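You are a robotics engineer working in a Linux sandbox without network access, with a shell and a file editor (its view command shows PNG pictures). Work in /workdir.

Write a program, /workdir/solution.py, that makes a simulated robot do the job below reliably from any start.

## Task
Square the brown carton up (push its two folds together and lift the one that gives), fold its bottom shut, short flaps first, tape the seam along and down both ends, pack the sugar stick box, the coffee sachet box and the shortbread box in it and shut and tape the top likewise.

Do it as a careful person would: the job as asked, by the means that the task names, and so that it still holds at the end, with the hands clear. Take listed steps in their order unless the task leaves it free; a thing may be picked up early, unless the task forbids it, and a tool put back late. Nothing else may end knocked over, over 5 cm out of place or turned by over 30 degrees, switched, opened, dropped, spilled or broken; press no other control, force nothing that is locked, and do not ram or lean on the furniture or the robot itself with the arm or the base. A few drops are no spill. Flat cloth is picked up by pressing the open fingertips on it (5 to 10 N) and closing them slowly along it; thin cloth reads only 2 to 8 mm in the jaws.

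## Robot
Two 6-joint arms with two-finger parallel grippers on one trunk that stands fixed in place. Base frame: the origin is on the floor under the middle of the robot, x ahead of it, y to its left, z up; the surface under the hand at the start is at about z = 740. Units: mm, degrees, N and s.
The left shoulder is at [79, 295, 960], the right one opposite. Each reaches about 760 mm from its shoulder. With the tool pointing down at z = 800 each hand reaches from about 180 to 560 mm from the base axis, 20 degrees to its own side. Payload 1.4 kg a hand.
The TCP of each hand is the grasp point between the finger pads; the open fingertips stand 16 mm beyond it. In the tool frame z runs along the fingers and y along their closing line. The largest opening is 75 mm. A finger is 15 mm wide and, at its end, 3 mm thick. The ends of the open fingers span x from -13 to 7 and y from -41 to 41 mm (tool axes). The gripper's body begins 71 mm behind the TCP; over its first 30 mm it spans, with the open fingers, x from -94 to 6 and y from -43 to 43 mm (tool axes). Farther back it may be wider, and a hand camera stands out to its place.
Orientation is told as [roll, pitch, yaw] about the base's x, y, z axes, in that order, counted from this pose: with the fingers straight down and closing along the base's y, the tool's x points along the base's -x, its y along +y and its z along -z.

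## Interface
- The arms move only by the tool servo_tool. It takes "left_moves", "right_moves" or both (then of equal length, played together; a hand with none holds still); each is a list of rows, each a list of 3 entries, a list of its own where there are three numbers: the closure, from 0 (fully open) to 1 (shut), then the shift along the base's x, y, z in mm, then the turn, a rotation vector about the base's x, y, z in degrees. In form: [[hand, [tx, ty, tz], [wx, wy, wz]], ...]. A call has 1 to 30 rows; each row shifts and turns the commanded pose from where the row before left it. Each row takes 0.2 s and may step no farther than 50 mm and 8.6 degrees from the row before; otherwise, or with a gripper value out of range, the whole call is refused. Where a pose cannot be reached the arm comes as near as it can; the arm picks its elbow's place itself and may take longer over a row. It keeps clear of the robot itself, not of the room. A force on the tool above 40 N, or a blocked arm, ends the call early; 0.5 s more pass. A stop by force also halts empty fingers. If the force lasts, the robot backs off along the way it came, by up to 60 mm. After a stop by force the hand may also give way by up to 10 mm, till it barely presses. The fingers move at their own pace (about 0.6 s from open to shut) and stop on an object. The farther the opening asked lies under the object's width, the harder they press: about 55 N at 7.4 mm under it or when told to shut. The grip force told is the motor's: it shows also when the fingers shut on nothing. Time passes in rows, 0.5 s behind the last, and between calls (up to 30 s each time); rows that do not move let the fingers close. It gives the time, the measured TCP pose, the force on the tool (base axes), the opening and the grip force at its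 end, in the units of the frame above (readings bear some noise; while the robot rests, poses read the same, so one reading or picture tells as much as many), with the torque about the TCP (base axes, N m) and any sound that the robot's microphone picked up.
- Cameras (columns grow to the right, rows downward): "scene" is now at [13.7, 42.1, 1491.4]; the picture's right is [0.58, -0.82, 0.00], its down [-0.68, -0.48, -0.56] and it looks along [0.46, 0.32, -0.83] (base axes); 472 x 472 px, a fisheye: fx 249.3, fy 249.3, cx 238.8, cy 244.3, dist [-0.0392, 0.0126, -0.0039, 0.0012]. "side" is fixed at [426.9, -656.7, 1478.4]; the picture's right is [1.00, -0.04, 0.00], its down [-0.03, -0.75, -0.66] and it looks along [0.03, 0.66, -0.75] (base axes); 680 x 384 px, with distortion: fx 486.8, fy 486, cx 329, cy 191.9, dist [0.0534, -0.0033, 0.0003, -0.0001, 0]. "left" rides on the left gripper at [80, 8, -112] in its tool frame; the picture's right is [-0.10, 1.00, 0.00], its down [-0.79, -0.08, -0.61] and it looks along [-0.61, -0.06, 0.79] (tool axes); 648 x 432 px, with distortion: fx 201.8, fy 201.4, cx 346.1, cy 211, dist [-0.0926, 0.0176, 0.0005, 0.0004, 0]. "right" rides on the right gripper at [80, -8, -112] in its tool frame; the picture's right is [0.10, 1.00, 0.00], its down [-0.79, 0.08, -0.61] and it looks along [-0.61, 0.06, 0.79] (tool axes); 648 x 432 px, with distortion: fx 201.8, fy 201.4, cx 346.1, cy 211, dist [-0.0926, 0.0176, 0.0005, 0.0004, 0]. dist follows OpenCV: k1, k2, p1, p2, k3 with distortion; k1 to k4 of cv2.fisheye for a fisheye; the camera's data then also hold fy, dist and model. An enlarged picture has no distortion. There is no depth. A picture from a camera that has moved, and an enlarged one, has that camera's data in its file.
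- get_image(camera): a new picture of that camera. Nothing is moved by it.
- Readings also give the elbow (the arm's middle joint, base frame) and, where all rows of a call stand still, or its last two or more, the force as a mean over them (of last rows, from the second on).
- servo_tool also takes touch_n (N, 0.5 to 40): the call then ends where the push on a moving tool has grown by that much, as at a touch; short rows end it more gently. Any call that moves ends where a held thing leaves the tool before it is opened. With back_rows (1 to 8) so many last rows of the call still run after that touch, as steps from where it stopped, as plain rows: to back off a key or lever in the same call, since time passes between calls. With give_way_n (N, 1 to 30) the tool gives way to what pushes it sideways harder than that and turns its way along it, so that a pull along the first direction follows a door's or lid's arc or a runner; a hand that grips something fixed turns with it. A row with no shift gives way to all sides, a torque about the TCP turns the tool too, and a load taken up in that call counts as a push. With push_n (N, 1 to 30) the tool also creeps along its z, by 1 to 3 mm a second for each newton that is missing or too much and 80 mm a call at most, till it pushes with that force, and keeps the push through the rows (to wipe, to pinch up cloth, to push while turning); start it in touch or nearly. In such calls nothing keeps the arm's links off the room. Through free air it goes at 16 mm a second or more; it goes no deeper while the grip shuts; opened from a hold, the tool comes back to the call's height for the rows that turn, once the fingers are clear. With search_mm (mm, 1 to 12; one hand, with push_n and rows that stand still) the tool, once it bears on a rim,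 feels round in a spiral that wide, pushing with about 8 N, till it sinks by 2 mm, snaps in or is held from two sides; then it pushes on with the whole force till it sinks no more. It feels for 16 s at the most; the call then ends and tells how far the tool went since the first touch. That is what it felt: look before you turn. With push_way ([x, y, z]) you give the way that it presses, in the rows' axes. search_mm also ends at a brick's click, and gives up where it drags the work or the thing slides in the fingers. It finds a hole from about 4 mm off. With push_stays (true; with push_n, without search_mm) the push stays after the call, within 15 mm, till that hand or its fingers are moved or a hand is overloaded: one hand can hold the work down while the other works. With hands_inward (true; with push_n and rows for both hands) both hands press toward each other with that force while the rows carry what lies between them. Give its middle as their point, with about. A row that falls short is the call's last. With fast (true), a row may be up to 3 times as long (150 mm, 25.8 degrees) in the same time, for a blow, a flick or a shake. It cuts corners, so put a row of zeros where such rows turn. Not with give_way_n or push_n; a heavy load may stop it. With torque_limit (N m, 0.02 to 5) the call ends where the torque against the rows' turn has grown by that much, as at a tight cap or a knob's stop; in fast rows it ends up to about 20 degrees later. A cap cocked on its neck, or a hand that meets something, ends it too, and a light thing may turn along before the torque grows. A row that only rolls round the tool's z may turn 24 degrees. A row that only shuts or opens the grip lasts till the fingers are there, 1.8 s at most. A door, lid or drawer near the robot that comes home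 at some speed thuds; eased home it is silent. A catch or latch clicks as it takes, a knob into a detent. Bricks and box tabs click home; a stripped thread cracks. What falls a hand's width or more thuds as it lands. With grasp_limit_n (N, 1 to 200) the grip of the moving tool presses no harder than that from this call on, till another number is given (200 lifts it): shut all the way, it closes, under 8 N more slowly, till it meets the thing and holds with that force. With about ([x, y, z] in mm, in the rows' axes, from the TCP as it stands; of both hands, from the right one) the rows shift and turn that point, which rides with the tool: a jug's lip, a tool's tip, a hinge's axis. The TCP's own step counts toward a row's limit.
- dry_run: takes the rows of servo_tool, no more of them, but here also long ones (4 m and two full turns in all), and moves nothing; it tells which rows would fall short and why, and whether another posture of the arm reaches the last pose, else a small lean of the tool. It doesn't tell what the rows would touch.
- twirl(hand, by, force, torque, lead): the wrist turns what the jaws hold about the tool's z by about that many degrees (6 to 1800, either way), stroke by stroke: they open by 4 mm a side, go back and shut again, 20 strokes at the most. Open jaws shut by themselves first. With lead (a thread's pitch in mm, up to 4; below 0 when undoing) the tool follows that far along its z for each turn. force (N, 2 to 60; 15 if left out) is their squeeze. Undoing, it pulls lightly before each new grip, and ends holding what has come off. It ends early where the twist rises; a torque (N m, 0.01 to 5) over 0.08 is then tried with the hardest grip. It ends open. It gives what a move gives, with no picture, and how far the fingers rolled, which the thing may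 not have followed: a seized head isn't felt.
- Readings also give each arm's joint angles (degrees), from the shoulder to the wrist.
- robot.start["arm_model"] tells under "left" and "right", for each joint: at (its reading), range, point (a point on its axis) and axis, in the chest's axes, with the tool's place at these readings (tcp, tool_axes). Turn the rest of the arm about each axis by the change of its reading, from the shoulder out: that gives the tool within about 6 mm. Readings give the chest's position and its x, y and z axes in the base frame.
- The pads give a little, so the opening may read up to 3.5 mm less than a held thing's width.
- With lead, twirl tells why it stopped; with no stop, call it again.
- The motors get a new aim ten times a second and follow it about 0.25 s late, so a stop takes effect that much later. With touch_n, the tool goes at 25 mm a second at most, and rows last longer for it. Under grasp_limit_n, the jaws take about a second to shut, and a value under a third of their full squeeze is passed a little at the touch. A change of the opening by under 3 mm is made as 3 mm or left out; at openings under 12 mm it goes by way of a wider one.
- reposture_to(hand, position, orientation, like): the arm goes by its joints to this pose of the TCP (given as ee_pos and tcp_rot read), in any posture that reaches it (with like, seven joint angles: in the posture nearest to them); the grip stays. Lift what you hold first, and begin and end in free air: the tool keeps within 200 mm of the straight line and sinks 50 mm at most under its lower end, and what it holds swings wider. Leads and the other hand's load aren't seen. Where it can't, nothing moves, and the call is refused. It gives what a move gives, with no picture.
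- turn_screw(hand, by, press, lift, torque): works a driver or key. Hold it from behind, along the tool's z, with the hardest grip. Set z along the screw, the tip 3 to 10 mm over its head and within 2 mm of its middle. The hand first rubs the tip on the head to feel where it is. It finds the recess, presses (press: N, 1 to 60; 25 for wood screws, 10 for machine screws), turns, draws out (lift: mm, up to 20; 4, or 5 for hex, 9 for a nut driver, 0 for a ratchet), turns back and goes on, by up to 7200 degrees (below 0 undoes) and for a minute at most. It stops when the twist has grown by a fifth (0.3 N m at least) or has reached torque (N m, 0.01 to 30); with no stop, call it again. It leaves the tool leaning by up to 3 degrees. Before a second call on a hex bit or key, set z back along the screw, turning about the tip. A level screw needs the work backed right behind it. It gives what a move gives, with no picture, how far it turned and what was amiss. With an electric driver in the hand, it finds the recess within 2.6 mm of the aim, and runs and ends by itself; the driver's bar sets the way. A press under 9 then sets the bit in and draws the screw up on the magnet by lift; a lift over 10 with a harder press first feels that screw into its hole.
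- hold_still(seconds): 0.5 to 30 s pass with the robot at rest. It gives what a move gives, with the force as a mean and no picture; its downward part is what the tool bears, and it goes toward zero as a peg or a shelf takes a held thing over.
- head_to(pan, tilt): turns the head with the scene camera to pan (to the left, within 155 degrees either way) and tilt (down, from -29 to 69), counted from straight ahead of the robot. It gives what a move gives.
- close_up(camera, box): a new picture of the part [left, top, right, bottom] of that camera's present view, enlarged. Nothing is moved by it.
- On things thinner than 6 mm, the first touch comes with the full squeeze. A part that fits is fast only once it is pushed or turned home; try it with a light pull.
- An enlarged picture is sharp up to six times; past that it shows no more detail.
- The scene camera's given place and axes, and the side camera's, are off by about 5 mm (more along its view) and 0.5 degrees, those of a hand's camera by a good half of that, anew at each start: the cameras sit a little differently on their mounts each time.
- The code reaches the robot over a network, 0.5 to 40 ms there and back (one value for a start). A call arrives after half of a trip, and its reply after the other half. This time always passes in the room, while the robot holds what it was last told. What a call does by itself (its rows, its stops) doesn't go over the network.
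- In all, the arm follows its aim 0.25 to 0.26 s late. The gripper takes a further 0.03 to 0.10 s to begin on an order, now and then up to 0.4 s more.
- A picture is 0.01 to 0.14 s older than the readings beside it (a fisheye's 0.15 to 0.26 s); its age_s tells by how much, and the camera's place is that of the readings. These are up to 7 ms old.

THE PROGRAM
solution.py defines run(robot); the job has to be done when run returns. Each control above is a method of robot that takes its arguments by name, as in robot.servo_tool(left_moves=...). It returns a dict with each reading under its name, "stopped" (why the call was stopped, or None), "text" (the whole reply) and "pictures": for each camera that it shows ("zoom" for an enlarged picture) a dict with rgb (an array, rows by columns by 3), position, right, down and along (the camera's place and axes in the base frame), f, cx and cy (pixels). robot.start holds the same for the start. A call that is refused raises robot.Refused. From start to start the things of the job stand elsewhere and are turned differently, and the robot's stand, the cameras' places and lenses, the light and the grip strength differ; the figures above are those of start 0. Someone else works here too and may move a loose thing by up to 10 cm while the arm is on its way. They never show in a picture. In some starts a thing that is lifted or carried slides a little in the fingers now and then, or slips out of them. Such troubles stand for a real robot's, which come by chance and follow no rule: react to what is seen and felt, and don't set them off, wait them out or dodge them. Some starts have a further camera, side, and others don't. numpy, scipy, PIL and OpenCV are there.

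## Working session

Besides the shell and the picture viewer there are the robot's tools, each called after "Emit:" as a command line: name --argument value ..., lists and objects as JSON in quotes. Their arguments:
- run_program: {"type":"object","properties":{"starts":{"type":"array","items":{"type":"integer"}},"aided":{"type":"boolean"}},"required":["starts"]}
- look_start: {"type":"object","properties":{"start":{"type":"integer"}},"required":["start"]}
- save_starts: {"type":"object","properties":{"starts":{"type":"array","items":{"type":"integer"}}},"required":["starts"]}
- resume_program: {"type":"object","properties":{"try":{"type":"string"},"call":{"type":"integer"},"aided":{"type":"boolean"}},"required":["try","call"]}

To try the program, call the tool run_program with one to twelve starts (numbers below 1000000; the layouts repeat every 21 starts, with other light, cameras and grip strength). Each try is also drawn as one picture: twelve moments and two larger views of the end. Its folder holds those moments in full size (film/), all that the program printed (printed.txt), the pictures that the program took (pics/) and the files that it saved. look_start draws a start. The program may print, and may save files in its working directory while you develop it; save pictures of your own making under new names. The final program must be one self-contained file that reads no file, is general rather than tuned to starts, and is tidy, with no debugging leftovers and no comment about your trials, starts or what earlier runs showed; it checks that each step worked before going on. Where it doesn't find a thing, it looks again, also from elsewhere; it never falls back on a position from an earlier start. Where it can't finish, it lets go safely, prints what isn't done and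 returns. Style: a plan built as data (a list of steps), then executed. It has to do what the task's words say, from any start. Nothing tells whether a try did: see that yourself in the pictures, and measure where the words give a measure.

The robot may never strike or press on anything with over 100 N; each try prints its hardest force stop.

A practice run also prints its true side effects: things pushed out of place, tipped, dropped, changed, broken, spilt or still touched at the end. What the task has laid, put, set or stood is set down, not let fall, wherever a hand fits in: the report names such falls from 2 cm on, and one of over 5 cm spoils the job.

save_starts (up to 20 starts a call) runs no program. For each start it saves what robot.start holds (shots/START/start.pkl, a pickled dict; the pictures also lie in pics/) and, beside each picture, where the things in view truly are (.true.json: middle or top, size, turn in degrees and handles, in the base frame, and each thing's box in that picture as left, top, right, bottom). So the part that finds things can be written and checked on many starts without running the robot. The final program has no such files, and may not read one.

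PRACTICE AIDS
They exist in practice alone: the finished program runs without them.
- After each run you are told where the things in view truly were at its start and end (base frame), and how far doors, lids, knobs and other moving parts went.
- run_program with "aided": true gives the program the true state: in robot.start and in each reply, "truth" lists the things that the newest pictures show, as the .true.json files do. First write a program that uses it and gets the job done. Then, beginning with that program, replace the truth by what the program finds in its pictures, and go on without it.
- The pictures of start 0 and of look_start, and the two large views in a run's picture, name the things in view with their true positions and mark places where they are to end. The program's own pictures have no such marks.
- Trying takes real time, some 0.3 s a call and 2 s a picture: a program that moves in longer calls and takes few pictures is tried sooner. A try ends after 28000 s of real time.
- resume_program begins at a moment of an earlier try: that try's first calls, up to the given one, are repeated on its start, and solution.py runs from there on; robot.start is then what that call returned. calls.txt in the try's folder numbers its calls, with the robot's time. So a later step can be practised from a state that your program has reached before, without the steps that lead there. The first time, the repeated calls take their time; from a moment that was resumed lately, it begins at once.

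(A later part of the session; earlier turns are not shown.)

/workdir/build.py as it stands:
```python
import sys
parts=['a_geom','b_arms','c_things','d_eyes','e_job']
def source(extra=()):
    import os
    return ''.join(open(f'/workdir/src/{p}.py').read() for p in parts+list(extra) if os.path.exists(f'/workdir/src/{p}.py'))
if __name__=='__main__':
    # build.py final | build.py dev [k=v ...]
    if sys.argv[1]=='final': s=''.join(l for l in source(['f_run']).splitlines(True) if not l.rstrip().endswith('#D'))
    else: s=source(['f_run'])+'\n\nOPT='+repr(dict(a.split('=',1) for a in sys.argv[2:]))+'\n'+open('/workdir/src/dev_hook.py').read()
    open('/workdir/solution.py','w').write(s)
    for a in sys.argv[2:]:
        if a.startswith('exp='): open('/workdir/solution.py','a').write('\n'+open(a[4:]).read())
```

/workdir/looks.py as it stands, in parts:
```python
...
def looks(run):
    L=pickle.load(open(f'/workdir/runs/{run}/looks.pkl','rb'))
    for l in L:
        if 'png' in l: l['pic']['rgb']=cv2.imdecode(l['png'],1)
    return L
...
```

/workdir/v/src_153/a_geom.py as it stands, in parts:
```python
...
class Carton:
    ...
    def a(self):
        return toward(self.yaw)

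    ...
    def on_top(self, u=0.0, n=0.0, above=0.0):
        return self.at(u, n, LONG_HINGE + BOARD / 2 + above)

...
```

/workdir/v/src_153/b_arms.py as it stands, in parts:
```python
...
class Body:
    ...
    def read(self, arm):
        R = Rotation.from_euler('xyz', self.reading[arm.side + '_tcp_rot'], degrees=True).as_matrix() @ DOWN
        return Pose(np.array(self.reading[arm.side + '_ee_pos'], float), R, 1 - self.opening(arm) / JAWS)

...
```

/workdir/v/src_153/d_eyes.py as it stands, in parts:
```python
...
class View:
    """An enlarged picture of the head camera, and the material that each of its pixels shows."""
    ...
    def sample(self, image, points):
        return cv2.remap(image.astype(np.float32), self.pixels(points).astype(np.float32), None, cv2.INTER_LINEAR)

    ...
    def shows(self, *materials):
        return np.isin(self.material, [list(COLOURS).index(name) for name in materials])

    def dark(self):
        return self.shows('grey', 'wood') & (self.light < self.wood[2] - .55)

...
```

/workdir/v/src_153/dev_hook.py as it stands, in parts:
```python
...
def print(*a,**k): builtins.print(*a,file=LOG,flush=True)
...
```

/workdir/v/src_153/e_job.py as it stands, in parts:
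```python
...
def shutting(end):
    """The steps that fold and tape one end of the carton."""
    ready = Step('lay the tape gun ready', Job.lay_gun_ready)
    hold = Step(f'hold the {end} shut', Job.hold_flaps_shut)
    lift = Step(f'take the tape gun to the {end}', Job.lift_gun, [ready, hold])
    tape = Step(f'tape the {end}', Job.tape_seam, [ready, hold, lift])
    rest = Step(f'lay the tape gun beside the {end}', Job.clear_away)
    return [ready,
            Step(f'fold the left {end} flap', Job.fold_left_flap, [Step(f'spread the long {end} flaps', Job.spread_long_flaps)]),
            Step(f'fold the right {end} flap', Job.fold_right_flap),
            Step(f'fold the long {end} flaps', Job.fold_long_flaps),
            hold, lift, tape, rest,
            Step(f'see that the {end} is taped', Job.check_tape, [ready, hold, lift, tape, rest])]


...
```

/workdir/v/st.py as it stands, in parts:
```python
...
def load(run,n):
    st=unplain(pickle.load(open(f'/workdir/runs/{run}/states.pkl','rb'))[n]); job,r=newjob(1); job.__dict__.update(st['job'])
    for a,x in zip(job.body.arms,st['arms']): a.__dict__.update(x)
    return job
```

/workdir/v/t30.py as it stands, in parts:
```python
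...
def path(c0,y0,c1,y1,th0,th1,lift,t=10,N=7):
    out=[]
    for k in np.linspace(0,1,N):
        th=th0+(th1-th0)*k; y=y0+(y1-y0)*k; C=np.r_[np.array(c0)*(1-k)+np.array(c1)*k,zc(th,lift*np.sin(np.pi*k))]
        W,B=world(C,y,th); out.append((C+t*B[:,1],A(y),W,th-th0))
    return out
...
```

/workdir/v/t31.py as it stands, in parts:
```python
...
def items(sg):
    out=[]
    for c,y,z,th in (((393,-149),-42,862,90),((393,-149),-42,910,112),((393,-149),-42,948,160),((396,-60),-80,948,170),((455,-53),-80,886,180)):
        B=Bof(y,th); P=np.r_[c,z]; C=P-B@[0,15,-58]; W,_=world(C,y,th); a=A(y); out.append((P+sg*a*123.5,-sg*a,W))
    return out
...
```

```bash
cd /workdir; cat src/c_things.py; cat src/d_eyes.py
```

```text
# ---------------------------------------------------------------- the goods and the tape gun

GOODS = {'sugar stick box': (125, 52, 36), 'coffee sachet box': (115, 54, 40), 'shortbread box': (135, 50, 34)}
GOODS_WEIGHT = 2.2
GUN_SIZE = np.array([307, 125, 58.0])
GUN_GRIP, GUN_ROLL, GUN_ROLLER, GUN_MASS = np.array([[-45, -19, 0], [37, 9.5, 0], [141.5, -50.5, 0], [30, 0, -3]])
GUN_WEIGHT, ROLLER_RADIUS = 4.0, 12.0
GUN_BALLS = np.array([(37 + 26 * c, 9.5 + 26 * s, 0, 32) for c, s in map(cos_sin, range(0, 360, 60))]
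                     + [(u, -19, 0, 17) for u in (-138, -108, -78)] + [(130, -40, 0, 28), (100, -30, 0, 30)])
FROM_BEHIND = rot(Y, -47) @ DOWN
FROM_AHEAD = rot(Y, -15) @ pointing(-Z, X)
GUN_HOLDS = FROM_BEHIND, rot(Y, -20) @ DOWN, FROM_AHEAD, rot(Y, 18) @ pointing(-Z, X)


def on_table(x, y, yaw, size):
    return Box(np.array([x, y, TABLE + size[2] / 2]), rot(Z, yaw), np.array(size, float))


def easel(x, y, yaw, depth=0):
    """The instruction sheet, which leans back from the middle of its lower edge, with some depth of its stand."""
    axes, size = rot(Z, yaw) @ rot(Y, -60), np.array([297, 420, depth])
    return Box(np.array([x, y, TABLE]) + axes @ (size * [.5, 0, -.5]), axes, size)


def place_of(box):
    return [*box.centre[:2], heading(box.axes[:, 0])]


def gun_outline(centre, axes):
    """The roll, the tape from it round the roller, and the handle."""
    def drum(u, v, radius):
        return np.array([[u + radius * c, v + radius * s, w] for c, s in map(cos_sin, range(0, 360, 18)) for w in (-24, 28)])

    handle = Box(np.array([-88, -19, 0]), np.eye(3), np.array([130, 20, 28]))
    return [centre + part @ axes.T for part in (drum(*GUN_ROLL[:2], 53), np.r_[drum(*GUN_ROLLER[:2], 12), drum(48, -42, 1)], handle.points())]


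def gun_grasp(gun, hold):
    return Pose(gun.centre + gun.axes @ GUN_GRIP, gun.axes @ hold)


def in_hand(points, hold):
    """Points of the gun in the axes of the hand that holds it."""
    return (points - GUN_GRIP) @ hold


def hanging(draw, lean):
    """The gun's axes, roller down, with its handle leaning toward the way it is drawn."""
    c, s = cos_sin(lean)
    u, v = -Z * c - draw * s, Z * s - draw * c
    return np.c_[u, v, np.cross(u, v)]


# ---------------------------------------------------------------- seeing

# log(red / green) and log(green / blue) of each material, less those of the table's wood
COLOURS = {'wood': (0, 0), 'card': (.08, .09), 'grey': (-.12, -.23), 'blue': (-.5, -.62), 'green': (-.55, .13),
           'red': (.65, -.13), 'orange': (.27, .52)}
GOODS_COLOURS = dict(zip(GOODS, ('blue', 'red', 'green')))
WHOLE_TABLE = on_table(530, -70, 0, (620, 1250, 10))
GOODS_SIDE = on_table(520, 150, 0, (660, 900, 60))
SHELF_EDGES = (-77.5, 163.5), 432.0, 857.0


def climb(score, start, steps, rounds=200):
    """The parameters near a start at which a score is highest, and that score."""
    simplex = np.asarray(start, float) + np.r_[np.zeros((1, len(steps))), np.diag(steps)]
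    best = minimize(lambda p: -score(p), start, method='Nelder-Mead',
                    options=dict(initial_simplex=simplex, xatol=.25, fatol=np.inf, maxfev=rounds))
    return best.x, -best.fun


def prevailing(colours):
    """The mean tone of the densest half of some colours, and their median light."""
    middle = np.median(colours, 0)
    for _ in range(5):
        middle[:2] = colours[np.argsort((colours - middle) ** 2 @ [1, 1, .02])[:len(colours) // 2], :2].mean(0)
    return middle


@dataclass
class Room:
    front: float
    left: float
    fixtures: list


class View:
    """An enlarged picture of the head camera, and the material that each of its pixels shows."""

    def __init__(self, picture, mount, wood=None, balls=()):
        self.given = picture['position'], np.c_[picture['right'], picture['down'], picture['along']]
        self.middle, self.focal = np.array([picture['cx'], picture['cy']]), picture['f']
        red, green, blue = cv2.split(np.log(cv2.GaussianBlur(picture['rgb'].astype(np.float32), (0, 0), 1.1) + 3))
        self.light, self.tone = green, np.dstack([red - green, green - blue])
        self.wood, self.balls = wood, balls
        self.remount(mount)

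    def remount(self, mount):
        """Allow for the camera's shift and turn on its mount."""
        position, axes = self.given
        self.position, self.axes = position + axes @ mount[:3], axes @ turned(mount[3:])

    def ride(self, hand, error):
        """Allow for the error of the hand that the camera rides on."""
        (position, axes), turn = self.given, turned(error[3:])
        self.position, self.axes = hand.p + error[:3] + turn @ (position - hand.p), turn @ axes
        return self

    def colours(self, solids):
        return np.dstack([self.tone, self.light])[self.cover(solids) > 0].astype(float)

    def pixels(self, points):
        local = (points - self.position) @ self.axes
        return self.middle + self.focal * local[..., :2] / local[..., 2:]

    def ahead(self, solids):
        """What lies of some solids before the camera."""
        parts = [solid[(solid - self.position) @ self.axes[:, 2] > 40] for solid in solids]
        return [part for part in parts if len(part)]

    def at_height(self, pixels, z):
        rays = np.insert((pixels - self.middle) / self.focal, 2, 1, -1) @ self.axes.T
        return self.position + rays * (z - self.position[2]) / rays[..., 2:]

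    def sample(self, image, points):
        return cv2.remap(image.astype(np.float32), self.pixels(points).astype(np.float32), None, cv2.INTER_LINEAR)

    def cover(self, solids):
        """The pixels that convex solids, each given by its corners, take up."""
        mask = np.zeros(self.light.shape, np.uint8)
        for solid in solids:
            cv2.fillConvexPoly(mask, cv2.convexHull((self.pixels(solid) * 16).astype(np.int32)), 1, shift=4)
        return mask

    @cached_property
    def material(self):
        return np.argmin([((self.tone - self.wood[:2] - colour) ** 2).sum(2) for colour in COLOURS.values()], 0)

    def shows(self, *materials):
        return np.isin(self.material, [list(COLOURS).index(name) for name in materials])

    def dark(self):
        return self.shows('grey', 'wood') & (self.light < self.wood[2] - .55)

    def white(self):
        return self.shows('grey') & (self.light > self.wood[2] - .1) & ~self.hidden

    def paper(self):
        """The pixels that show white paper and the drawings on it."""
        return cv2.morphologyEx(np.uint8(self.white()), cv2.MORPH_CLOSE, np.ones((int(self.focal / 14) | 1,) * 2)) > 0

    @cached_property
    def hidden(self):
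        """The pixels that show the robot's arms."""
        near = np.zeros(self.light.shape, np.uint8)
        for ball in self.balls:
            depth = (ball[:3] - self.position) @ self.axes[:, 2]
            if depth > 40:
                cv2.circle(near, self.pixels(ball[:3]).astype(int), int(1.25 * (ball[3] + 12) * self.focal / depth), 1, -1)
        return cv2.dilate(near & (self.shows('grey') | self.dark()), np.ones((5, 5))) > 0

    def cardness(self):
        """From -1 on wood to 1 on card, which is a little redder for its yellowness."""
        redness = np.clip((self.tone - self.wood[:2]) @ [1, -.45] / .019 - 1, -1, 1)
        redness = np.where(self.light < self.wood[2] - .6, np.maximum(redness, 0), redness)
        return np.select([self.hidden, self.shows('grey'), self.shows('wood', 'card') & ~self.paper()], [0, -1, redness], 0)

    def colouring(self, *materials):
        """1 on these materials and the print on them, 0 on grey and on the arms, and -1 elsewhere."""
        colour = np.array(COLOURS[materials[0]])
        faint = self.shows('wood', 'card', 'orange') & ((self.tone - self.wood[:2]) @ colour > .3 * colour @ colour)
        mask = cv2.morphologyEx(np.uint8(self.shows(*materials) | faint), cv2.MORPH_CLOSE, np.ones((7, 7)))
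        return np.select([mask > 0, self.shows('grey') | self.hidden], [1.0, 0], -1)

    def total(self, evidence, solids):
        mask = self.cover(solids)
        return cv2.mean(evidence, mask)[0] * cv2.countNonZero(mask)

    def patches(self, mask, z, most=3):
        """The middles and headings, at a height, of the largest patches of a mask that lie over the table."""
        mask = cv2.morphologyEx(mask.astype(np.uint8), cv2.MORPH_CLOSE, np.ones((3, 3)))
        outlines = cv2.findContours(cv2.morphologyEx(mask, cv2.MORPH_OPEN, np.ones((5, 5))), cv2.RETR_EXTERNAL, cv2.CHAIN_APPROX_NONE)[0]
        found = []
        for outline in sorted(outlines, key=cv2.contourArea, reverse=True):
            middle, sides, angle = cv2.minAreaRect(self.at_height(outline[:, 0], z)[:, :2].astype(np.float32))
            if WHOLE_TABLE.distance(np.array([*middle, TABLE])) < 60:
                found.append([*middle, angle + 90 * (sides[0] < sides[1])])
        return found[:most]

    def fit(self, evidence, outline, starts, steps, guess=None):
        """The parameters at which an outline covers the most evidence, and that evidence; None if it is too little.

        A guess stands as long as the picture shows nothing against it."""
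        stake = 0 if guess is None else .006 * self.cover(outline(guess)).sum()

        def score(parameters):
            stray = 0 if guess is None else min(np.linalg.norm(np.subtract(parameters, guess) / steps), 6)
            return self.total(evidence, outline(parameters)) - stake * stray

        tries = [climb(score, start, 2 * np.array(steps), 20 * len(steps)) for start in starts + [guess] if start is not None]
        if not tries:
            return None, 0
        best, total = climb(score, max(tries, key=lambda found: found[1])[0], steps)
        area = self.cover(outline(best)).sum()
        if total > .15 * area:
            return best, total
        if guess is not None and self.total(1.0 * self.hidden, outline(guess)) > .5 * area and score(guess) > -.05 * area:
            return guess, 0
        return None, 0

    def upper_face(self, carton):
        """Whether the carton shows its shaded inside, a wall or tape on top; None if that is hidden."""
        corners = np.concatenate([panel.points() for panel in carton.panels()])
        middle = (corners.max(0) + np.r_[corners.min(0)[:2], corners[:, 2].max()]) / 2
        grid = middle + np.array([[(u, n, 0) for n in range(-65, 66, 5)] for u in range(-100, 101, 10)]) @ rot(Z, carton.yaw).T
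        seen = self.sample(self.shows('card', 'wood', 'orange') & ~self.hidden, grid) > .5
        if seen.mean() < .3:
            return None
        if np.median(self.sample(self.light, grid)[seen]) < self.wood[2] - .38:
            return 'inside'
        redness = self.sample(self.tone[..., 0], grid)
        return 'tape' if np.median(np.median(redness[:, 10:17], 1) - np.median(redness[:, np.r_[-3:3]], 1)) > .08 else 'wall'

    def bare(self, carton, spots):
        """The length that shows no tape, told from spots of the seam 10 mm apart: tape is redder than the card beside it."""
        seam, card = (np.median(self.sample(self.tone[..., 0], np.array([[carton.on_top(u, n, t) for n in across] for u, t in spots])), 1)
                      for across in (range(-10, 11, 2), (-60, -55, -50, 50, 55, 60)))
        print('   tint', (100 * (seam - card)).round())  #D
        return 10 * int((seam < card + .06).sum())

    def hand_error(self, hand, things, guess, reach):
        """A better guess at the error of the hand with this camera, and its covariance.

        It is told from the evidence within some reach of the things' outlines."""
        certainty, pull = np.diag(np.repeat([30.0, 8], 3) ** -2), np.zeros(6)
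        for evidence, solids in things:
            corners, mask = np.concatenate(solids), self.ride(hand, guess).cover(solids)
            rim = np.nonzero(cv2.morphologyEx(mask, cv2.MORPH_GRADIENT, np.ones((3, 3))))
            mask = np.float32(mask) * 2 - 1
            soft, sure, wrong = (cv2.blur(image, (2 * reach + 1,) * 2) for image in (mask, abs(evidence), evidence - abs(evidence) * mask))
            pixels, rise = np.c_[rim[::-1]], np.c_[tuple(cv2.Scharr(soft, -1, *way)[rim] for way in ((1, 0), (0, 1)))] * sure[rim][:, None] / 32
            points = self.at_height(pixels, corners[:, 2].mean())
            slopes = np.array([((self.ride(hand, guess + step).pixels(points) - pixels) * rise).sum(1) for step in np.eye(6)]) * reach / 50
            # a thing's own place is only known so well
            lever, extent = hand.p - corners.mean(0), max(corners.std(0).max(), 20)
            sway = np.r_[np.eye(3, 6), np.c_[np.cross(np.eye(3), lever), np.degrees(np.eye(3))] / extent]
            trusted = np.linalg.solve(np.eye(6) + slopes @ slopes.T @ sway.T @ sway * 2, slopes)
            certainty, pull = certainty + trusted @ slopes.T, pull + trusted @ wrong[rim] * reach / 50
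        return guess - np.linalg.solve(certainty, pull), np.linalg.inv(certainty)


class Eyes:
    """Finds things by laying their outlines over the head camera's pictures."""

    def __init__(self, body):
        self.body, self.mount = body, np.zeros(6)
        self.wide = self.wood = None

    def face(self, pan):
        self.body.call('head_to', pan=pan, tilt=52)
        self.wide = self.body.call('get_image', camera='scene')['pictures']['scene']

    def look(self, points):
        """An enlarged picture that takes in some points."""
        wide = self.wide
        local = (points - wide['position']) @ np.c_[wide['right'], wide['down'], wide['along']]
        flat = local[:, :2] / local[:, 2:]
        corners = (flat.min(0) + flat.max(0)) / 2 + np.array([[-1], [1]]) * max(np.ptp(flat, axis=0).max() / 2, .17)
        off = np.linalg.norm(corners, axis=1, keepdims=True)
        box = np.clip([wide['cx'], wide['cy']] + wide['f'] * corners * np.arctan(off) / off, 0, len(wide['rgb']) - 1)
        picture = self.body.call('close_up', camera='scene', box=box.astype(int).ravel().tolist())['pictures']['zoom']
        return View(picture, self.mount, self.wood, self.body.balls())

    def learn_wood(self):
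        """Take the table's colour, which all other colours are told against."""
        patch = on_table(500, 200, 0, (260, 460, 1)).points()
        self.wood = prevailing(self.look(patch).colours([patch]))

    def calibrate(self):
        """Find how the camera sits on its mount from the edges of the robot's own shelf."""
        (rear, front), half, top = SHELF_EDGES
        sightings = []
        for side in (-1, 1):
            view = self.look(np.array([[x, y * side, top] for x in (rear - 30, front + 30) for y in (80, half + 30)]))
            lengthwise, crosswise = np.outer(np.arange(90, half - 25, 6), side * Y), np.outer(np.arange(rear + 20, front - 15, 3), X)
            for outward, reach, places in ((X, front, lengthwise), (-X, -rear, lengthwise), (side * Y, half, crosswise)):
                lines = places[:, None] + top * Z + (reach + np.arange(-34, 34, .5))[:, None] * outward
                rise = cv2.GaussianBlur(np.gradient(view.sample(view.light + 2 * view.tone[..., 1], lines), axis=1), (5, 3), 0)
                rise = cv2.GaussianBlur(rise, (0, 1), 3)
                peaks = (rise > .022) & (rise == cv2.dilate(rise, np.ones((1, 9))))
                rows, at = np.arange(len(lines)), peaks.argmax(1)
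                plain = at > 10
                sightings.append((view, outward, reach, view.pixels(lines[rows, at][plain])))

        def misfit(mount):
            errors = list(mount / [4, 4, 8, .4, .4, .4])
            for view, outward, reach, pixels in sightings:
                view.remount(mount)
                errors += [np.median(half) / 1.5 for half in np.array_split(view.at_height(pixels, top) @ outward - reach, 2) if len(half) > 5]
            return errors

        self.mount = least_squares(misfit, np.zeros(6), loss='soft_l1', f_scale=2).x

    def hand_view(self, arm):
        """What a hand's camera sees, free of distortion."""
        picture = self.body.call('get_image', camera=arm.side)['pictures'][arm.side]
        lens = np.array([[picture['f'], 0, picture['cx']], [0, picture['fy'], picture['cy']], [0, 0, 1]])
        maps = cv2.initUndistortRectifyMap(lens, np.array(picture['dist']), None, np.array([[300, 0, 420], [0, 300, 300], [0, 0, 1.0]]),
                                           (840, 600), cv2.CV_32F)
        view = View(dict(picture, rgb=cv2.remap(picture['rgb'], *maps, cv2.INTER_CUBIC), f=300, cx=420, cy=300), np.zeros(6))
        hand = self.body.read(arm)
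        return view.ride(hand, arm.error(arm.inverse(hand)))

    @staticmethod
    def calibrate_hand(arm, views, hands, carton, goods, gun):
        """Find an arm's errors from where its camera saw the things lie; gives how well their outlines then fit."""
        spots = on_table(480, 0, 0, (260, 800, 0)).points(16)
        spots = spots[np.min([box.distance(spots) for box in [gun, *goods.values(), *carton.panels()]], 0) > 30, None]
        wood = prevailing(np.concatenate([view.colours(view.ahead(spots)) for view in views]))
        fingers = cv2.dilate(np.uint8(np.percentile([view.light for view in views], 75, 0) < wood[2] - .45), np.ones((7, 7))) > 0
        sights, postures = [], [arm.inverse(hand) for hand in hands]
        for view in views:
            view.wood, view.hidden = wood, fingers
            things = [(view.cardness(), [panel.points(5) for panel in carton.panels()]),
                      (view.colouring('red', 'orange'), gun_outline(gun.centre, gun.axes)),
                      *[(view.colouring(GOODS_COLOURS[name]), [box.points()]) for name, box in goods.items()]]
            sights.append([(np.float32(evidence * ~fingers), view.ahead(solids)) for evidence, solids in things if view.ahead(solids)])
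        for reach in np.repeat([32, 16, 8, 4], 4):
            arm.learn(postures, *zip(*[view.hand_error(hand, things, arm.error(q), reach)
                                       for view, hand, things, q in zip(views, hands, sights, postures)]))
        return np.divide(*np.sum([[view.total(evidence, solids), view.total(abs(evidence), solids)]
                                  for view, things in zip(views, sights) for evidence, solids in things], 0))

    def room(self):
        """The table's front and left edges, and the instruction sheet that stands on it."""
        view = self.look(on_table(560, 50, 0, (760, 1200, 10)).points())

        def extent(start, way, along):
            grid = start + np.arange(0, 300, 4)[:, None, None] * way + along[None]
            wooden = view.shows('wood', 'card') & (view.light > self.wood[2] - .3)
            return start + 4 * way * np.argmax(np.r_[view.sample(wooden, grid).mean(1) < .3, True])

        front = extent(np.array([420, 0, TABLE]), -X, np.outer(np.arange(-400, 400, 10), Y))[0]
        left = extent(np.array([front, 330, TABLE]), Y, np.outer(np.arange(40, 300, 5), X))[1]
        white = cv2.GaussianBlur(np.float32(view.white()), (0, 0), 1)
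        rim = np.array([(-1, k, 0) for k in np.linspace(-1, 1, 30)] + [(-k, side, 0) for k in np.linspace(0, 1, 10) for side in (-1, 1)])

        def contrast(place):
            sheet = easel(*place)
            inside, outside = view.sample(white, sheet.centre + (rim * (sheet.size / 2 + [[[-6]], [[14]]])) @ sheet.axes.T).mean(1)
            return inside - outside

        start = max(product(np.arange(front + 250, front + 700, 12), range(-450, 300, 25), (-14, -7, 0, 7, 14)), key=contrast)
        place, plainness = climb(contrast, start, (8, 12, 3))
        return Room(front, left, [easel(*place, 170)] if plainness > .25 else [])

    def carton(self, guess, anywhere):
        """The carton, which is flat if there is no guess. An open one may have been tipped over or stood up."""
        view = self.look((WHOLE_TABLE if anywhere else on_table(guess.x, guess.y, 0, (480, 480, 180))).points())
        evidence, found = view.cardness(), []
        kinds = [guess, *guess.tumbled()] if guess else [Carton(0, 0, -90, 90, 2)]
        for kind in kinds:
            in_sight = not kind.tip or not view.total(1.0 * view.hidden, [panel.points() for panel in kind.panels()])
            names = ['x', 'y', 'yaw'] + ['corner'] * (kind.corner > 30 and not kind.floored and not kind.flaps['front'] and in_sight)

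            def posed(parameters):
                return replace(kind, **dict(zip(names, map(float, parameters))))

            patches = view.patches(evidence > 0, kind.centre[2], 1)
            if kind.corner < 30:
                starts = [[x, y, wrapped(yaw + 90, 180) - 90] for x, y, yaw in patches]
            else:
                starts = [[x, y, kind.yaw + turn, 90][:len(names)] for x, y, _ in patches for turn in (0, -35, 35)]
            best, total = view.fit(evidence, lambda p: [panel.points() for panel in posed(p).panels()], starts,
                                   (6, 6, 3, 4)[:len(names)], [getattr(kind, name) for name in names] if kind is guess else None)
            if best is not None:
                face, due = view.upper_face(posed(best)), 'tape' if kind.taped else 'wall' if kind.tip else 'inside'
                found.append((face == due or (face is None and kind is guess), total, posed(best)))
        return max(found, key=lambda option: option[:2])[2] if found else None

    def bare_top(self, carton):
        """How much of the seam, along the top and down the left end, shows no tape."""
        view = self.look(on_table(carton.x, carton.y, carton.yaw, (LENGTH + 40, WIDTH + 40, 2 * (carton.centre[2] - TABLE) + 50)).points())
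        return view.bare(carton, [(u, 0) for u in range(-110, 111, 10)] + [(-LENGTH / 2 - BOARD, -down) for down in range(10, 51, 10)])

    def bare_end(self, carton, arm):
        """How much of the right end, which only a hand's camera can see, shows no tape."""
        return self.hand_view(arm).bare(carton, [(LENGTH / 2 + BOARD, -down) for down in range(12, 43, 10)])

    def shows_inside(self, carton, name):
        """Whether a box is to be seen through the open top of the carton."""
        mouth = Box(carton.at(t=LONG_HINGE + FLAP), carton.axes, np.array([LENGTH, WIDTH, 0]) * .9).points()
        view = self.look(np.r_[mouth, mouth - 100 * Z])
        area = view.cover([on_table(carton.x, carton.y, carton.yaw, (*GOODS[name][:2], 0)).points()]).sum()
        print('   inside', name, round(view.total(1.0 * view.shows(GOODS_COLOURS[name]), [mouth]) / area, 2))  #D
        return view.total(1.0 * view.shows(GOODS_COLOURS[name]), [mouth]) > .15 * area

    def goods(self, guesses, carton, anywhere):
        """The named boxes, lying on the table, if all of them are found. The carton may hide them."""
        view = self.look(GOODS_SIDE.points() if anywhere else
                         np.concatenate([on_table(*box.centre[:2], 0, (340, 340, 40)).points() for box in guesses.values()]))
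        view.hidden |= view.cover([panel.points() for panel in carton.panels()]) > 0
        goods, side = {}, view.cover([GOODS_SIDE.points()])
        for name, guess in guesses.items():
            evidence, size = view.colouring(GOODS_COLOURS[name]) * side, GOODS[name]
            best, _ = view.fit(evidence, lambda p: [on_table(*p, size).points()], view.patches(evidence > 0, TABLE + size[2] / 2),
                               (3, 3, 4), guess and place_of(guess))
            if best is None:
                return None
            goods[name] = on_table(*best, size)
        return goods

    def gun(self, guess, anywhere):
        """The gun, lying on the table."""
        view = self.look((WHOLE_TABLE if anywhere else on_table(*guess.centre[:2], 0, (440, 440, 50))).points())
        evidence = view.colouring('red', 'orange')

        def outline(parameters):
            gun = on_table(*parameters, GUN_SIZE)
            return gun_outline(gun.centre, gun.axes)

        starts = [[*(np.array([x, y, 0]) - rot(Z, yaw) @ GUN_ROLL)[:2], yaw]
                  for x, y, _ in view.patches(view.shows('orange'), TABLE + GUN_SIZE[2] / 2) for yaw in range(-180, 180, 20)]
        starts.sort(key=lambda start: -view.total(evidence, outline(start)))
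        best, _ = view.fit(evidence, outline, starts[:3], (4, 4, 4), guess and place_of(guess))
        return None if best is None else on_table(*best, GUN_SIZE)

    def roller(self, hand, point, axes, height):
        """The place of the held gun's roller, known to be at a height, and the gun's axes."""
        view = self.look(np.array([point - 80 * Z, hand.p + 50 * Z]))
        stroke = np.zeros((201, 201), np.uint8)
        half = np.subtract(*view.pixels(np.array([point, point + 40 * Z]))).astype(int)
        cv2.line(stroke, 100 - half, 100 + half, 1)
        # closing along the gun bridges the gleam on the tape
        framed = np.pad(view.colouring('red', 'orange'), 100, constant_values=-1)
        evidence = cv2.morphologyEx(framed, cv2.MORPH_CLOSE, stroke)[100:-100, 100:-100]

        def posed(p):
            return np.array([p[0], p[1], height]), turned(p[2:]) @ axes

        def outline(p):
            place, turned_axes = posed(p)
            return gun_outline(place - turned_axes @ GUN_ROLLER, turned_axes)

        def score(p):
            place, turned_axes = posed(p)
            stray = (place + turned_axes @ (GUN_GRIP - GUN_ROLLER) - hand.p) @ turned_axes / [10, 4, 8]
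            return view.total(evidence, outline(p)) - 40 * (stray @ stray + ((p[2:] / [5, 5, 2]) ** 2).sum())

        best = np.r_[point[:2], 0, 0, 0]
        for step in (8, 4, 2):
            best, total = climb(score, best, step * np.array([1, 1, .4, .4, .4]), 300)
        return posed(best) if total > .25 * view.cover(outline(best)).sum() else None
```

```bash
cd /workdir; cat src/a_geom.py | sed -n 150,280p; grep -h "   push" runs/153*/log.txt | cut -c1-150 | sort | head -60
```

```text
        return replace(self, x=point[0], y=point[1])

    def between(self, other, share):
        """This carton, some share of the way to the place of another."""
        return replace(self, **{key: getattr(self, key) * (1 - share) + getattr(other, key) * share for key in ('x', 'y', 'yaw', 'tip')})

    def near(self, other, distance, angle):
        return np.hypot(self.x - other.x, self.y - other.y) < distance and abs(self.yaw - other.yaw) < angle

    def at(self, u=0.0, n=0.0, t=0.0):
        return self.centre + self.axes @ [u, n, t]

    def on_top(self, u=0.0, n=0.0, above=0.0):
        return self.at(u, n, LONG_HINGE + BOARD / 2 + above)

    def tumbled(self):
        """The other ways in which the carton may have come to rest."""
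        if self.taped and not self.floored:
            return [Carton(self.x, self.y, self.yaw, 90, floored=True)]
        if self.corner < 30 or any(self.flaps.values()):
            return []
        bottom_up = Carton(self.x, self.y, self.yaw, flaps=dict.fromkeys(SIDES, 90.0), taped=True)
        return [replace(self, tip=90 - self.tip)] + [bottom_up] * (self.floored and self.tip == 90)

    def flap(self, side, end=1):
        a, n, t = self.axes.T
        c, s = cos_sin(self.corner)
        across, sign = a * c + n * s, 1 if side in ('right', 'back') else -1
        if side in ('left', 'right'):
            hinge, inward = sign * LENGTH / 2 * a + end * SHORT_HINGE * t, sign * (n * c - a * s)
        else:
            hinge, inward = sign * WIDTH / 2 * across + end * LONG_HINGE * t, -sign * n
        return Flap(self.centre + hinge - inward * BOARD / 2, end * t, inward)

    def panels(self):
        boxes = []
        for side in SIDES:
            span, half = (WIDTH, SHORT_HINGE) if side in ('left', 'right') else (LENGTH, LONG_HINGE)
            top = self.flap(side)
            hinge = np.cross(top.up, top.inward)
            parts = [(top, 0, -2 * half, span), (top, self.flaps[side], FLAP, span - 6),
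                     (self.flap(side, -1), 90 * self.floored, FLAP, span - 6)]
            for flap, angle, reach, breadth in parts:
                along, out = flap.along(angle), flap.outward(angle)
                boxes.append(Box(flap.hinge + along * reach / 2, np.array([hinge, along, out]).T,
                                 np.array([breadth, abs(reach), BOARD])))
        return boxes


# ---------------------------------------------------------------- the hands

DOWN = np.diag([-1.0, 1.0, -1.0])
TIP = np.array([0.0, 0.0, 16.0])
OPEN, PARTED, HALF, SHUT = 0.0, 0.33, 0.5, 1.0
JAWS = 75.0


@dataclass
class Pose:
    """Where a hand is to be, how far shut, and the force and torque it is to exert there."""
    p: np.ndarray
    R: np.ndarray
    grip: float = SHUT
    wrench: np.ndarray = field(default_factory=lambda: np.zeros(6))

    def shifted(self, by):
        return replace(self, p=self.p + by)

    def moved(self, twist):
        return replace(self, p=self.p + twist[:3], R=turned(twist[3:]) @ self.R)

    def backed(self, by):
        return self.shifted(-by * self.R[:, 2])

    def gripping(self, grip):
        return replace(self, grip=grip)

    def pushing(self, force, at=TIP):
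        return replace(self, wrench=self.wrench + np.r_[force, np.cross(self.R @ at / 1000, force)])

    def relaxed(self):
        return replace(self, wrench=np.zeros(6))


def pointing(z, x):
    z = unit(z)
    x = unit(x - z * (x @ z))
    return np.c_[x, np.cross(z, x), z]


def tilted(direction, tilt, roll=0.0):
    """Fingers tilted from straight down toward a heading, then rolled about themselves."""
    return rot(Z, direction) @ rot(Y, -tilt) @ DOWN @ rot(Z, roll)


def placed(point, R, spot=TIP, grip=SHUT):
    """The pose that has a spot of the hand at a point."""
    return Pose(point - R @ spot, R, grip)


def finger_outline(lengths):
    share = (16 - np.array(lengths, float)) / 81
    return np.array([[x, y, 16 - 81 * k] for k in share for x in (-8 - 86 * k, 7 - k) for y in (-3 - 6 * k, 3 + 6 * k)])


FINGERS = finger_outline(np.linspace(16, -40, 29))
FINGERTIP = finger_outline([16, 10])


def touching(point, direction, R):
    """Shut fingertips just touching a surface at a point, coming along a direction."""
    pose = placed(point, R, np.array([0, 0, 13.0]))
    return pose.shifted(-direction * ((pose.p + FINGERTIP @ R.T - point) @ direction).max())


def pinching(flap, angle, offset, slant, radius=62):
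    """Jaws astride a flap, offset along its hinge and slanted along it (a vector as long as the angle)."""
    c, s = cos_sin(np.linalg.norm(slant))
    along, way = flap.along(angle), unit(slant)
    return Pose(flap.hinge + radius * along + offset, pointing(way * s - along * c, -way * c - along * s))


def pressing(flap, angle, radius, offset, R, force=0.0, gap=0.0, grip=SHUT):
    """Fingers on the outside of a flap; the force is that which it would take near the flap's rim."""
    along, out = flap.along(angle), flap.outward(angle)
    pose = placed(flap.hinge + radius * along + offset, R, TIP, grip)
    outline = FINGERS + np.sign(FINGERS) * Y * JAWS * (1 - grip) / 2
    points = pose.p + outline @ R.T - flap.hinge
    heights = np.where(points @ along < FLAP, points @ out, np.inf)
    first = heights.argmin()
    return pose.shifted(out * (1 + gap - heights[first])).pushing(-out * force * 72 / (points[first] @ along), outline[first])
   push 0 146 [-10, -10, -6, -5, -6, -6, -4, -3, -2, -4, -1, 0, 2]
   push 0 146 [-10, -12, -8, -9, -8, -7, -7, -6, -4, -3, -1, 2, 2]
   push 0 146 [-10, -13, -9, -9, -9, -9, -8, -6, -4, -2, 0, 3, 0]
   push 0 146 [-10, -9, -5, -5, -4, -4, -4, -5, -4, -3, 0, 2, 0]
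   push 0 146 [-11, -12, -8, -8, -6, -6, -4, -4, -2, -1, 2, 1, 1]
   push 0 146 [-12, -12, -9, -9, -7, -8, -5, -3, -2, -4, -2, 0, 1]
   push 0 146 [-5, -7, -5, -3, -2, -2, -2, -2, -5, -3, 2, 1, 0]
   push 0 146 [-8, -10, -5, -5, -5, -4, -4, -3, -3, -1, 5, -1, -1]
   push 0 146 [-8, -10, -9, -9, -6, -6, -8, -7, -7, -3, 3, 1, 0]
   push 0 146 [-9, -10, -7, -6, -6, -6, -5, -3, -1, -4, -2, -1, 1]
   push 0 146 [-9, -12, -7, -8, -6, -8, -7, -7, -5, -4, 1, -1, 2]
   push 0 146 [-9, -12, -8, -7, -6, -7, -6, -4, -4, -6, -1, 1, 0]
   push 10 98 [-11, -15, -11, -8, -5, -1, 0, 4]
   push 10 98 [-11, -17, -12, -12, -9, -3, -6, -5]
   push 10 98 [-11, -18, -13, -11, -9, -6, -3, 0]
   push 10 98 [-11, -18, -13, -13, -6, 1, 0, 2]
   push 10 98 [-12, -18, -13, -11, -5, -3, -3, -2]
   push 10 98 [-13, -17, -13, -9, -5, -1, -1, 3]
   push 10 98 [-13, -19, -15, -11, -8, -7, -4, 1]
   push 10 98 [-13, -19, -15, -13, -8, -2, -5, -3]
   push 10 98 [-5, -12, -9, -8, -4, 1, -3, -3]
   push 10 98 [-8, -15, -10, -8, -7, -5, -3, 1]
   push 10 98 [-9, -14, -9, -7, -6, -3, -3, 1]
   push 10 98 [-9, -15, -8, -11, -7, -3, -6, -5]
   push 36 90 [-1, -5, -5, -5, -2]
   push 36 90 [-2, -5, -6, -3, -2]
   push 36 90 [-20, -19, -14, -8, -3]
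   push 36 90 [-3, 0, 4, -16, -3]
   push 36 90 [-4, -8, -11, -10, 2]
   push 36 90 [-4, 2, 8, -15, -1]
   push 36 90 [-5, -7, -8, -8, -2]
   push 36 90 [-5, -8, -12, -11, 2]
   push 36 90 [-5, -9, -9, -9, 1]
   push 36 90 [-5, 1, 7, -16, -2]
   push 36 90 [-6, -7, -5, -3, -1]
   push 36 90 [-6, -8, -8, -8, 3]
   push 36 90 [-6, -9, -10, -11, 2]
   push 36 90 [-6, -9, -7, -5, -1]
   push 36 90 [-6, -9, -9, -9, 2]
   push 36 90 [-7, -10, -8, -7, -4]
   push 36 90 [-7, -10, -9, -8, -5]
   push 36 90 [-7, -9, -9, -9, 0]
   push 36 90 [-8, -10, -10, -11, 1]
   push 36 90 [-8, -10, -4, -6, -4]
   push 36 90 [-8, -12, -11, -13, -1]
   push 36 90 [-8, -12, -11, -14, -2]
   push 36 90 [-9, -11, -11, -12, 1]
   push 36 90 [-9, -12, -9, -9, -1]
```

```bash
cd /workdir; cat > v/fl1.py <<'E'
import pickle,glob,cv2,numpy as np,sys
rows=[]
for d in ['153_start80','153_start68','122_start10']:
    L=pickle.load(open(f'runs/{d}/looks.pkl','rb'))
    ims=[]
    for l in L:
        if l['kind']=='carton' and ('fold the' in l['step'] or 'hold' in l['step']):
            im=cv2.imdecode(l['png'],1); h,w=im.shape[:2]; im=cv2.resize(im[h//6:-h//6,w//6:-w//6],(200,200),interpolation=cv2.INTER_AREA)
            cv2.putText(im,f"{l['n']} {l['step'][5:22]}",(2,12),0,.4,(0,255,255),1); ims.append(im)
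    print(d,len(ims),im.shape,h,w)
    ims=[ims[i] for i in ([2,3,4,7,8,9] if len(ims)<12 else [-9,-8,-7,-6,-5,-4])]
    rows.append(np.hstack(ims))
cv2.imwrite('v/a.png',np.vstack(rows))
E
python3 v/fl1.py
```

```text
153_start80 12 (200, 200, 3) 472 472
153_start68 12 (200, 200, 3) 472 472
122_start10 20 (200, 200, 3) 472 472
```

View /workdir/v/a.png

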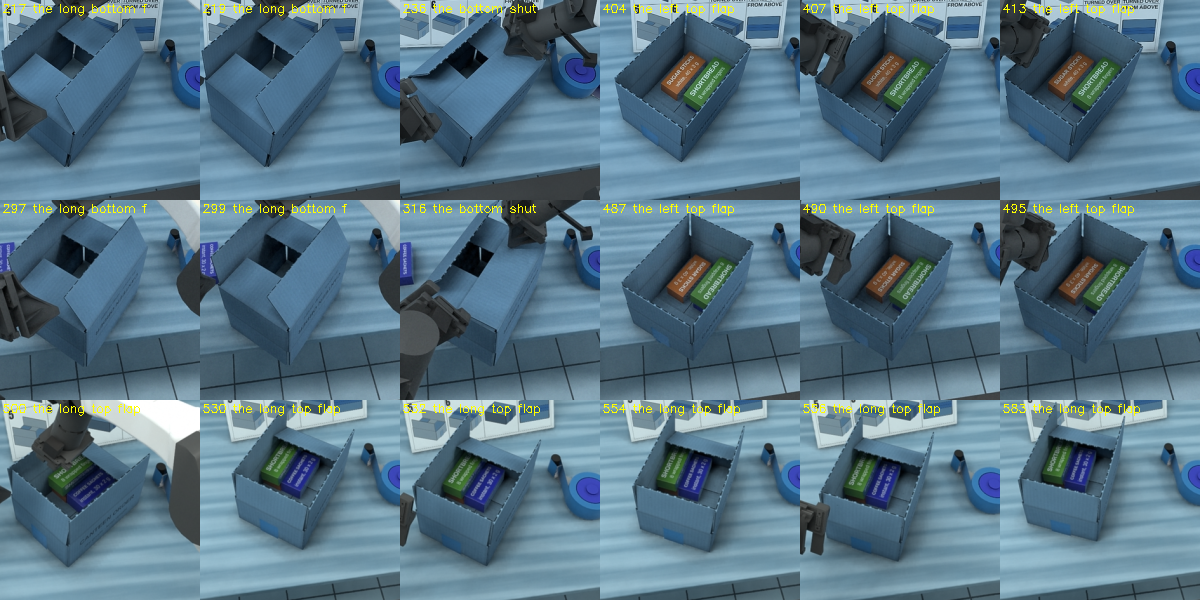

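```bash
cd /workdir; cat looks.py | head -40; sed -n 120,150p src/a_geom.py; ls -d runs/1[2-5]*/looks.pkl | wc -l
```

```text
import pickle,cv2,numpy as np,sys,glob
def looks(run):
    L=pickle.load(open(f'/workdir/runs/{run}/looks.pkl','rb'))
    for l in L:
        if 'png' in l: l['pic']['rgb']=cv2.imdecode(l['png'],1)
    return L
def sheet(ims,cols,path='/workdir/v/a.png',scale=1,labels=None):
    ims=[cv2.resize(np.ascontiguousarray(i),None,fx=scale,fy=scale,interpolation=cv2.INTER_AREA if scale<1 else cv2.INTER_CUBIC) for i in ims]; h=max(i.shape[0] for i in ims); w=max(i.shape[1] for i in ims)
    S=np.zeros((h*-(-len(ims)//cols),w*cols,3),np.uint8)
    for k,i in enumerate(ims):
        if labels: cv2.putText(i,str(labels[k]),(2,11),0,.42,(255,255,0),1)
        S[k//cols*h:k//cols*h+i.shape[0],k%cols*w:k%cols*w+i.shape[1]]=i
    cv2.imwrite(path,S[...,::-1])
    taped: bool = False

    @property
    def a(self):
        return toward(self.yaw)

    @cached_property
    def axes(self):
        return rot(self.a, self.tip) @ rot(Z, self.yaw)

    @property
    def n(self):
        return self.axes[:, 1]

    @property
    def t(self):
        return self.axes[:, 2]

    @property
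    def foot(self):
        """How far the carton reaches from its middle toward its other end."""
        return LONG_HINGE + (BOARD / 2 if self.floored else FLAP)

    @cached_property
    def centre(self):
        c, s = cos_sin(self.tip)
        half = WIDTH / 2 * cos_sin(self.corner)[1] + BOARD
        return np.array([self.x, self.y, TABLE + self.foot * abs(c) + half * abs(s)])

    def standing_at(self, point):
        return replace(self, x=point[0], y=point[1])
71
```

```bash
cd /workdir; cat > v/fl2.py <<'E'
import sys,glob,pickle,numpy as np,cv2
sys.path.insert(0,'/workdir')
import build,types
M=types.ModuleType('M'); sys.modules['M']=M; exec(build.source(),M.__dict__)
from looks import looks
def unplain(x):
    if isinstance(x,tuple) and len(x)==3 and x[0]=='__': 
        cls=getattr(M,x[1]); return cls(**{k:v for k,v in x[2].items() if k in cls.__dataclass_fields__})
    return x
out=[]
for f in sorted(glob.glob('runs/1[2-5]*/looks.pkl')):
    d=f.split('/')[1]
    try: L=pickle.load(open(f,'rb'))
    except Exception: continue
    for l in L:
        if l['kind']!='carton' or 'fold the' not in l['step'] or not l.get('result'): continue
        c=unplain(l['result']); end='top' if c.floored else 'bottom'
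        if c.tip: continue
        l['pic']['rgb']=cv2.imdecode(l['png'],1)
        v=M.View(l['pic'],l['mount'],l['wood'],())
        r=[]
        for s in (-1,1):
            g=np.array([[c.on_top(s*u,n,-4) for n in range(0,51,5)] for u in range(50,101,5)])
            seen=v.sample(v.shows('card','wood')&~v.dark(),g)>.5
            r+= [float(np.median(v.sample(v.light,g))-l['wood'][2]),seen.mean()]
        tr=[l['truth'].get(f'{k} {end} flap',{}).get('now',np.nan) for k in ('left','right')]
        out.append((d,l['n'],l['step'],end,c.flaps['left'],c.flaps['right'],*tr,*r))
pickle.dump(out,open('v/fl2.pkl','wb'))
import collections
G=collections.defaultdict(list)
for o in out:
    G[(o[2],o[4]>60,o[5]>60)].append(o[6:])
for k,v in G.items():
    v=np.array(v,float); print(k,len(v)); print('   ',np.round(np.nanpercentile(v,[0,5,50,95,100],axis=0).T,2).tolist())
E
python3 v/fl2.py 2>&1 | tail -30
```

```text
numpy/lib/_nanfunctions_impl.py:1617: RuntimeWarning: All-NaN slice encountered
  return fnb._ureduce(a,
('fold the left bottom flap', False, False) 129
    [[-1.5, -1.3, 0.0, 0.0, 0.0], [-0.6, -0.0, 0.0, 0.0, 0.0], [-1.11, -1.07, -0.88, -0.58, -0.54], [0.71, 0.79, 0.88, 0.94, 0.98], [-1.04, -1.0, -0.88, -0.75, -0.67], [0.09, 0.93, 0.98, 1.0, 1.0]]
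('fold the long bottom flaps', True, True) 88
    [[85.0, 85.7, 87.65, 91.4, 92.1], [72.7, 82.4, 83.95, 85.7, 86.7], [-0.34, -0.3, -0.24, -0.14, -0.06], [1.0, 1.0, 1.0, 1.0, 1.0], [-0.55, -0.53, -0.46, -0.32, -0.26], [0.93, 0.98, 1.0, 1.0, 1.0]]
('fold the left top flap', False, False) 112
    [[-1.5, -1.35, 0.0, 0.8, 1.2], [-1.1, -0.7, 0.0, 1.23, 1.4], [-1.19, -1.09, -0.83, -0.53, -0.48], [0.44, 0.55, 0.8, 0.97, 1.0], [-1.14, -1.04, -0.92, -0.8, -0.73], [0.0, 0.03, 0.09, 0.36, 0.84]]
('fold the left top flap', True, False) 16
    [[1.5, 4.02, 56.6, 56.7, 56.7], [1.4, 2.0, 3.4, 11.1, 11.1], [-1.15, -0.75, -0.3, -0.17, -0.16], [0.6, 0.66, 1.0, 1.0, 1.0], [-1.14, -1.14, -1.02, -0.86, -0.86], [0.0, 0.0, 0.83, 0.88, 0.88]]
('fold the long top flaps', True, True) 80
    [[8.2, 8.8, 87.85, 91.38, 93.6], [60.0, 60.4, 88.5, 88.6, 88.6], [-0.57, -0.41, -0.25, -0.14, -0.06], [0.74, 0.81, 1.0, 1.0, 1.0], [-1.08, -0.83, -0.5, -0.35, -0.28], [0.58, 0.6, 0.97, 1.0, 1.0]]
('fold the right bottom flap', True, False) 3
    [[nan, nan, nan, nan, nan], [nan, nan, nan, nan, nan], [-0.18, -0.18, -0.18, -0.09, -0.08], [1.0, 1.0, 1.0, 1.0, 1.0], [-0.86, -0.86, -0.85, -0.77, -0.76], [0.95, 0.95, 0.97, 0.97, 0.98]]
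('fold the right top flap', True, True) 1
    [[nan, nan, nan, nan, nan], [nan, nan, nan, nan, nan], [-0.19, -0.19, -0.19, -0.19, -0.19], [1.0, 1.0, 1.0, 1.0, 1.0], [-0.16, -0.16, -0.16, -0.16, -0.16], [1.0, 1.0, 1.0, 1.0, 1.0]]
('fold the right top flap', True, False) 4
    [[1.5, 1.5, 1.5, 1.5, 1.5], [1.3, 1.3, 1.3, 1.3, 1.3], [-0.6, -0.58, -0.49, -0.45, -0.44], [0.6, 0.6, 0.62, 0.67, 0.68], [-0.96, -0.95, -0.9, -0.86, -0.85], [0.1, 0.1, 0.18, 0.59, 0.64]]
```

```bash
cd /workdir; cat > v/fl3.py <<'E'
exec(open('/workdir/v/fl2.py').read().split('out=[]')[0])
A=[]
for f in sorted(glob.glob('runs/1[2-5]*/looks.pkl')):
    d=f.split('/')[1]
    try: L=pickle.load(open(f,'rb'))
    except Exception: continue
    for l in L:
        if l['kind']!='carton' or 'fold the' not in l['step'] or not l.get('result'): continue
        c=unplain(l['result']); end='top' if c.floored else 'bottom'
        if c.tip: continue
        l['pic']['rgb']=cv2.imdecode(l['png'],1)
        v=M.View(l['pic'],l['mount'],l['wood'],())
        g=np.array([[c.on_top(u,n,-4) for n in range(-70,71,5)] for u in range(-115,116,5)])
        t=l['truth'].get(f'left {end} flap',{}).get('now',np.nan)
        if np.isnan(t): t=c.flaps['left']
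        A.append((d,l['n'],c.flaps['front'],t,v.sample(v.light,g)-l['wood'][2],v.sample(v.shows('card','wood'),g)))
pickle.dump(A,open('v/fl3.pkl','wb'))
E
python3 v/fl3.py; cat > v/fl4.py <<'E'
import pickle,numpy as np
A=pickle.load(open('/workdir/v/fl3.pkl','rb')); U=np.arange(-115,116,5); N=np.arange(-70,71,5)
t=np.array([a[3] for a in A]); Lg=np.array([a[4] for a in A]); C=np.array([a[5] for a in A])
R=[]
for u0 in range(-110,-50,10):
  for u1 in range(u0+20,-35,10):
    for n0 in range(-40,41,10):
      for n1 in range(n0+20,66,10):
        m=np.ix_(np.arange(len(A)),(U>=u0)&(U<=u1),(N>=n0)&(N<=n1)); x=np.median(np.where(C[m]>.5,Lg[m],-1).reshape(len(A),-1),1)
        R.append((round(float(x[t>75].min()-x[t<30].max()),2),u0,u1,n0,n1,round(float(x[t>75].min()),2),round(float(x[t<30].max()),2)))
R.sort(reverse=True); print(*R[:14],sep='\n')
E
python3 v/fl4.py
```

```text
(-0.1, -110, -60, 10, 40, -0.44, -0.33)
(-0.1, -110, -60, 0, 60, -0.44, -0.33)
(-0.1, -110, -60, 0, 50, -0.44, -0.33)
(-0.11, -90, -70, -10, 20, -0.43, -0.32)
(-0.11, -100, -60, -10, 20, -0.44, -0.32)
(-0.11, -110, -50, -20, 40, -0.44, -0.33)
(-0.11, -110, -60, 20, 40, -0.44, -0.33)
(-0.11, -110, -60, 10, 60, -0.44, -0.33)
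(-0.11, -110, -60, 10, 50, -0.44, -0.33)
(-0.11, -110, -60, 10, 30, -0.44, -0.33)
(-0.11, -110, -60, 0, 40, -0.44, -0.33)
(-0.11, -110, -60, -10, 60, -0.43, -0.33)
(-0.11, -110, -60, -10, 50, -0.44, -0.33)
(-0.11, -110, -60, -10, 40, -0.44, -0.32)
```

```bash
cd /workdir; cat > v/fl4.py <<'E'
import pickle,numpy as np
A=pickle.load(open('/workdir/v/fl3.pkl','rb')); U=np.arange(-115,116,5); N=np.arange(-70,71,5)
t=np.array([a[3] for a in A]); Lg=np.array([a[4] for a in A]); C=np.array([a[5] for a in A])
m=np.ix_(np.arange(len(A)),(U>=-100)&(U<=-50),(N>=0)&(N<=50)); x=np.median(np.where(C[m]>.5,Lg[m],-1).reshape(len(A),-1),1)
print('down, darkest',[(A[i][0],A[i][1],A[i][2],t[i],round(float(x[i]),2)) for i in np.argsort(np.where(t>75,x,9))[:10]])
print('up, brightest',[(A[i][0],A[i][1],A[i][2],t[i],round(float(x[i]),2)) for i in np.argsort(-np.where(t<30,x,-9))[:14]])
E
python3 v/fl4.py | sed 's/np.float64//g'
```

```text
down, darkest [('130_start12', 554, 0.0, (146.0), -0.62), ('130_start12', 599, 0.0, (86.0), -0.6), ('130_start12', 613, 0.0, (86.0), -0.49), ('130_start12', 627, 0.0, (86.0), -0.44), ('122_start10', 618, 90.0, (86.0), -0.39), ('122_start10', 554, 90.0, (86.0), -0.38), ('122_start10', 442, 0.0, (146.0), -0.38), ('122_start10', 583, 90.0, (86.0), -0.37), ('122_start10', 530, 90.0, (86.0), -0.36), ('138_start38', 219, 37.0, (87.2), -0.34)]
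up, brightest [('122_start10', 498, 37.0, (8.8), -0.35), ('122_start10', 585, 90.0, (8.8), -0.41), ('122_start10', 620, 90.0, (8.8), -0.41), ('122_start10', 556, 90.0, (8.7), -0.43), ('142_start45', 444, 0.0, (0.0), -0.48), ('134_start27', 412, 0.0, (0.0), -0.48), ('122_start10', 532, 90.0, (8.2), -0.49), ('130_start12', 641, 0.0, (1.5), -0.49), ('122_start3', 330, 0.0, (0.0), -0.49), ('134_start21', 414, 0.0, (0.0), -0.5), ('133_start12', 408, 0.0, (0.0), -0.52), ('153_start80', 404, 0.0, (0.0), -0.53), ('145_start60', 439, 0.0, (0.0), -0.53), ('123_start11', 81, 0.0, (0.0), -0.54)]
```

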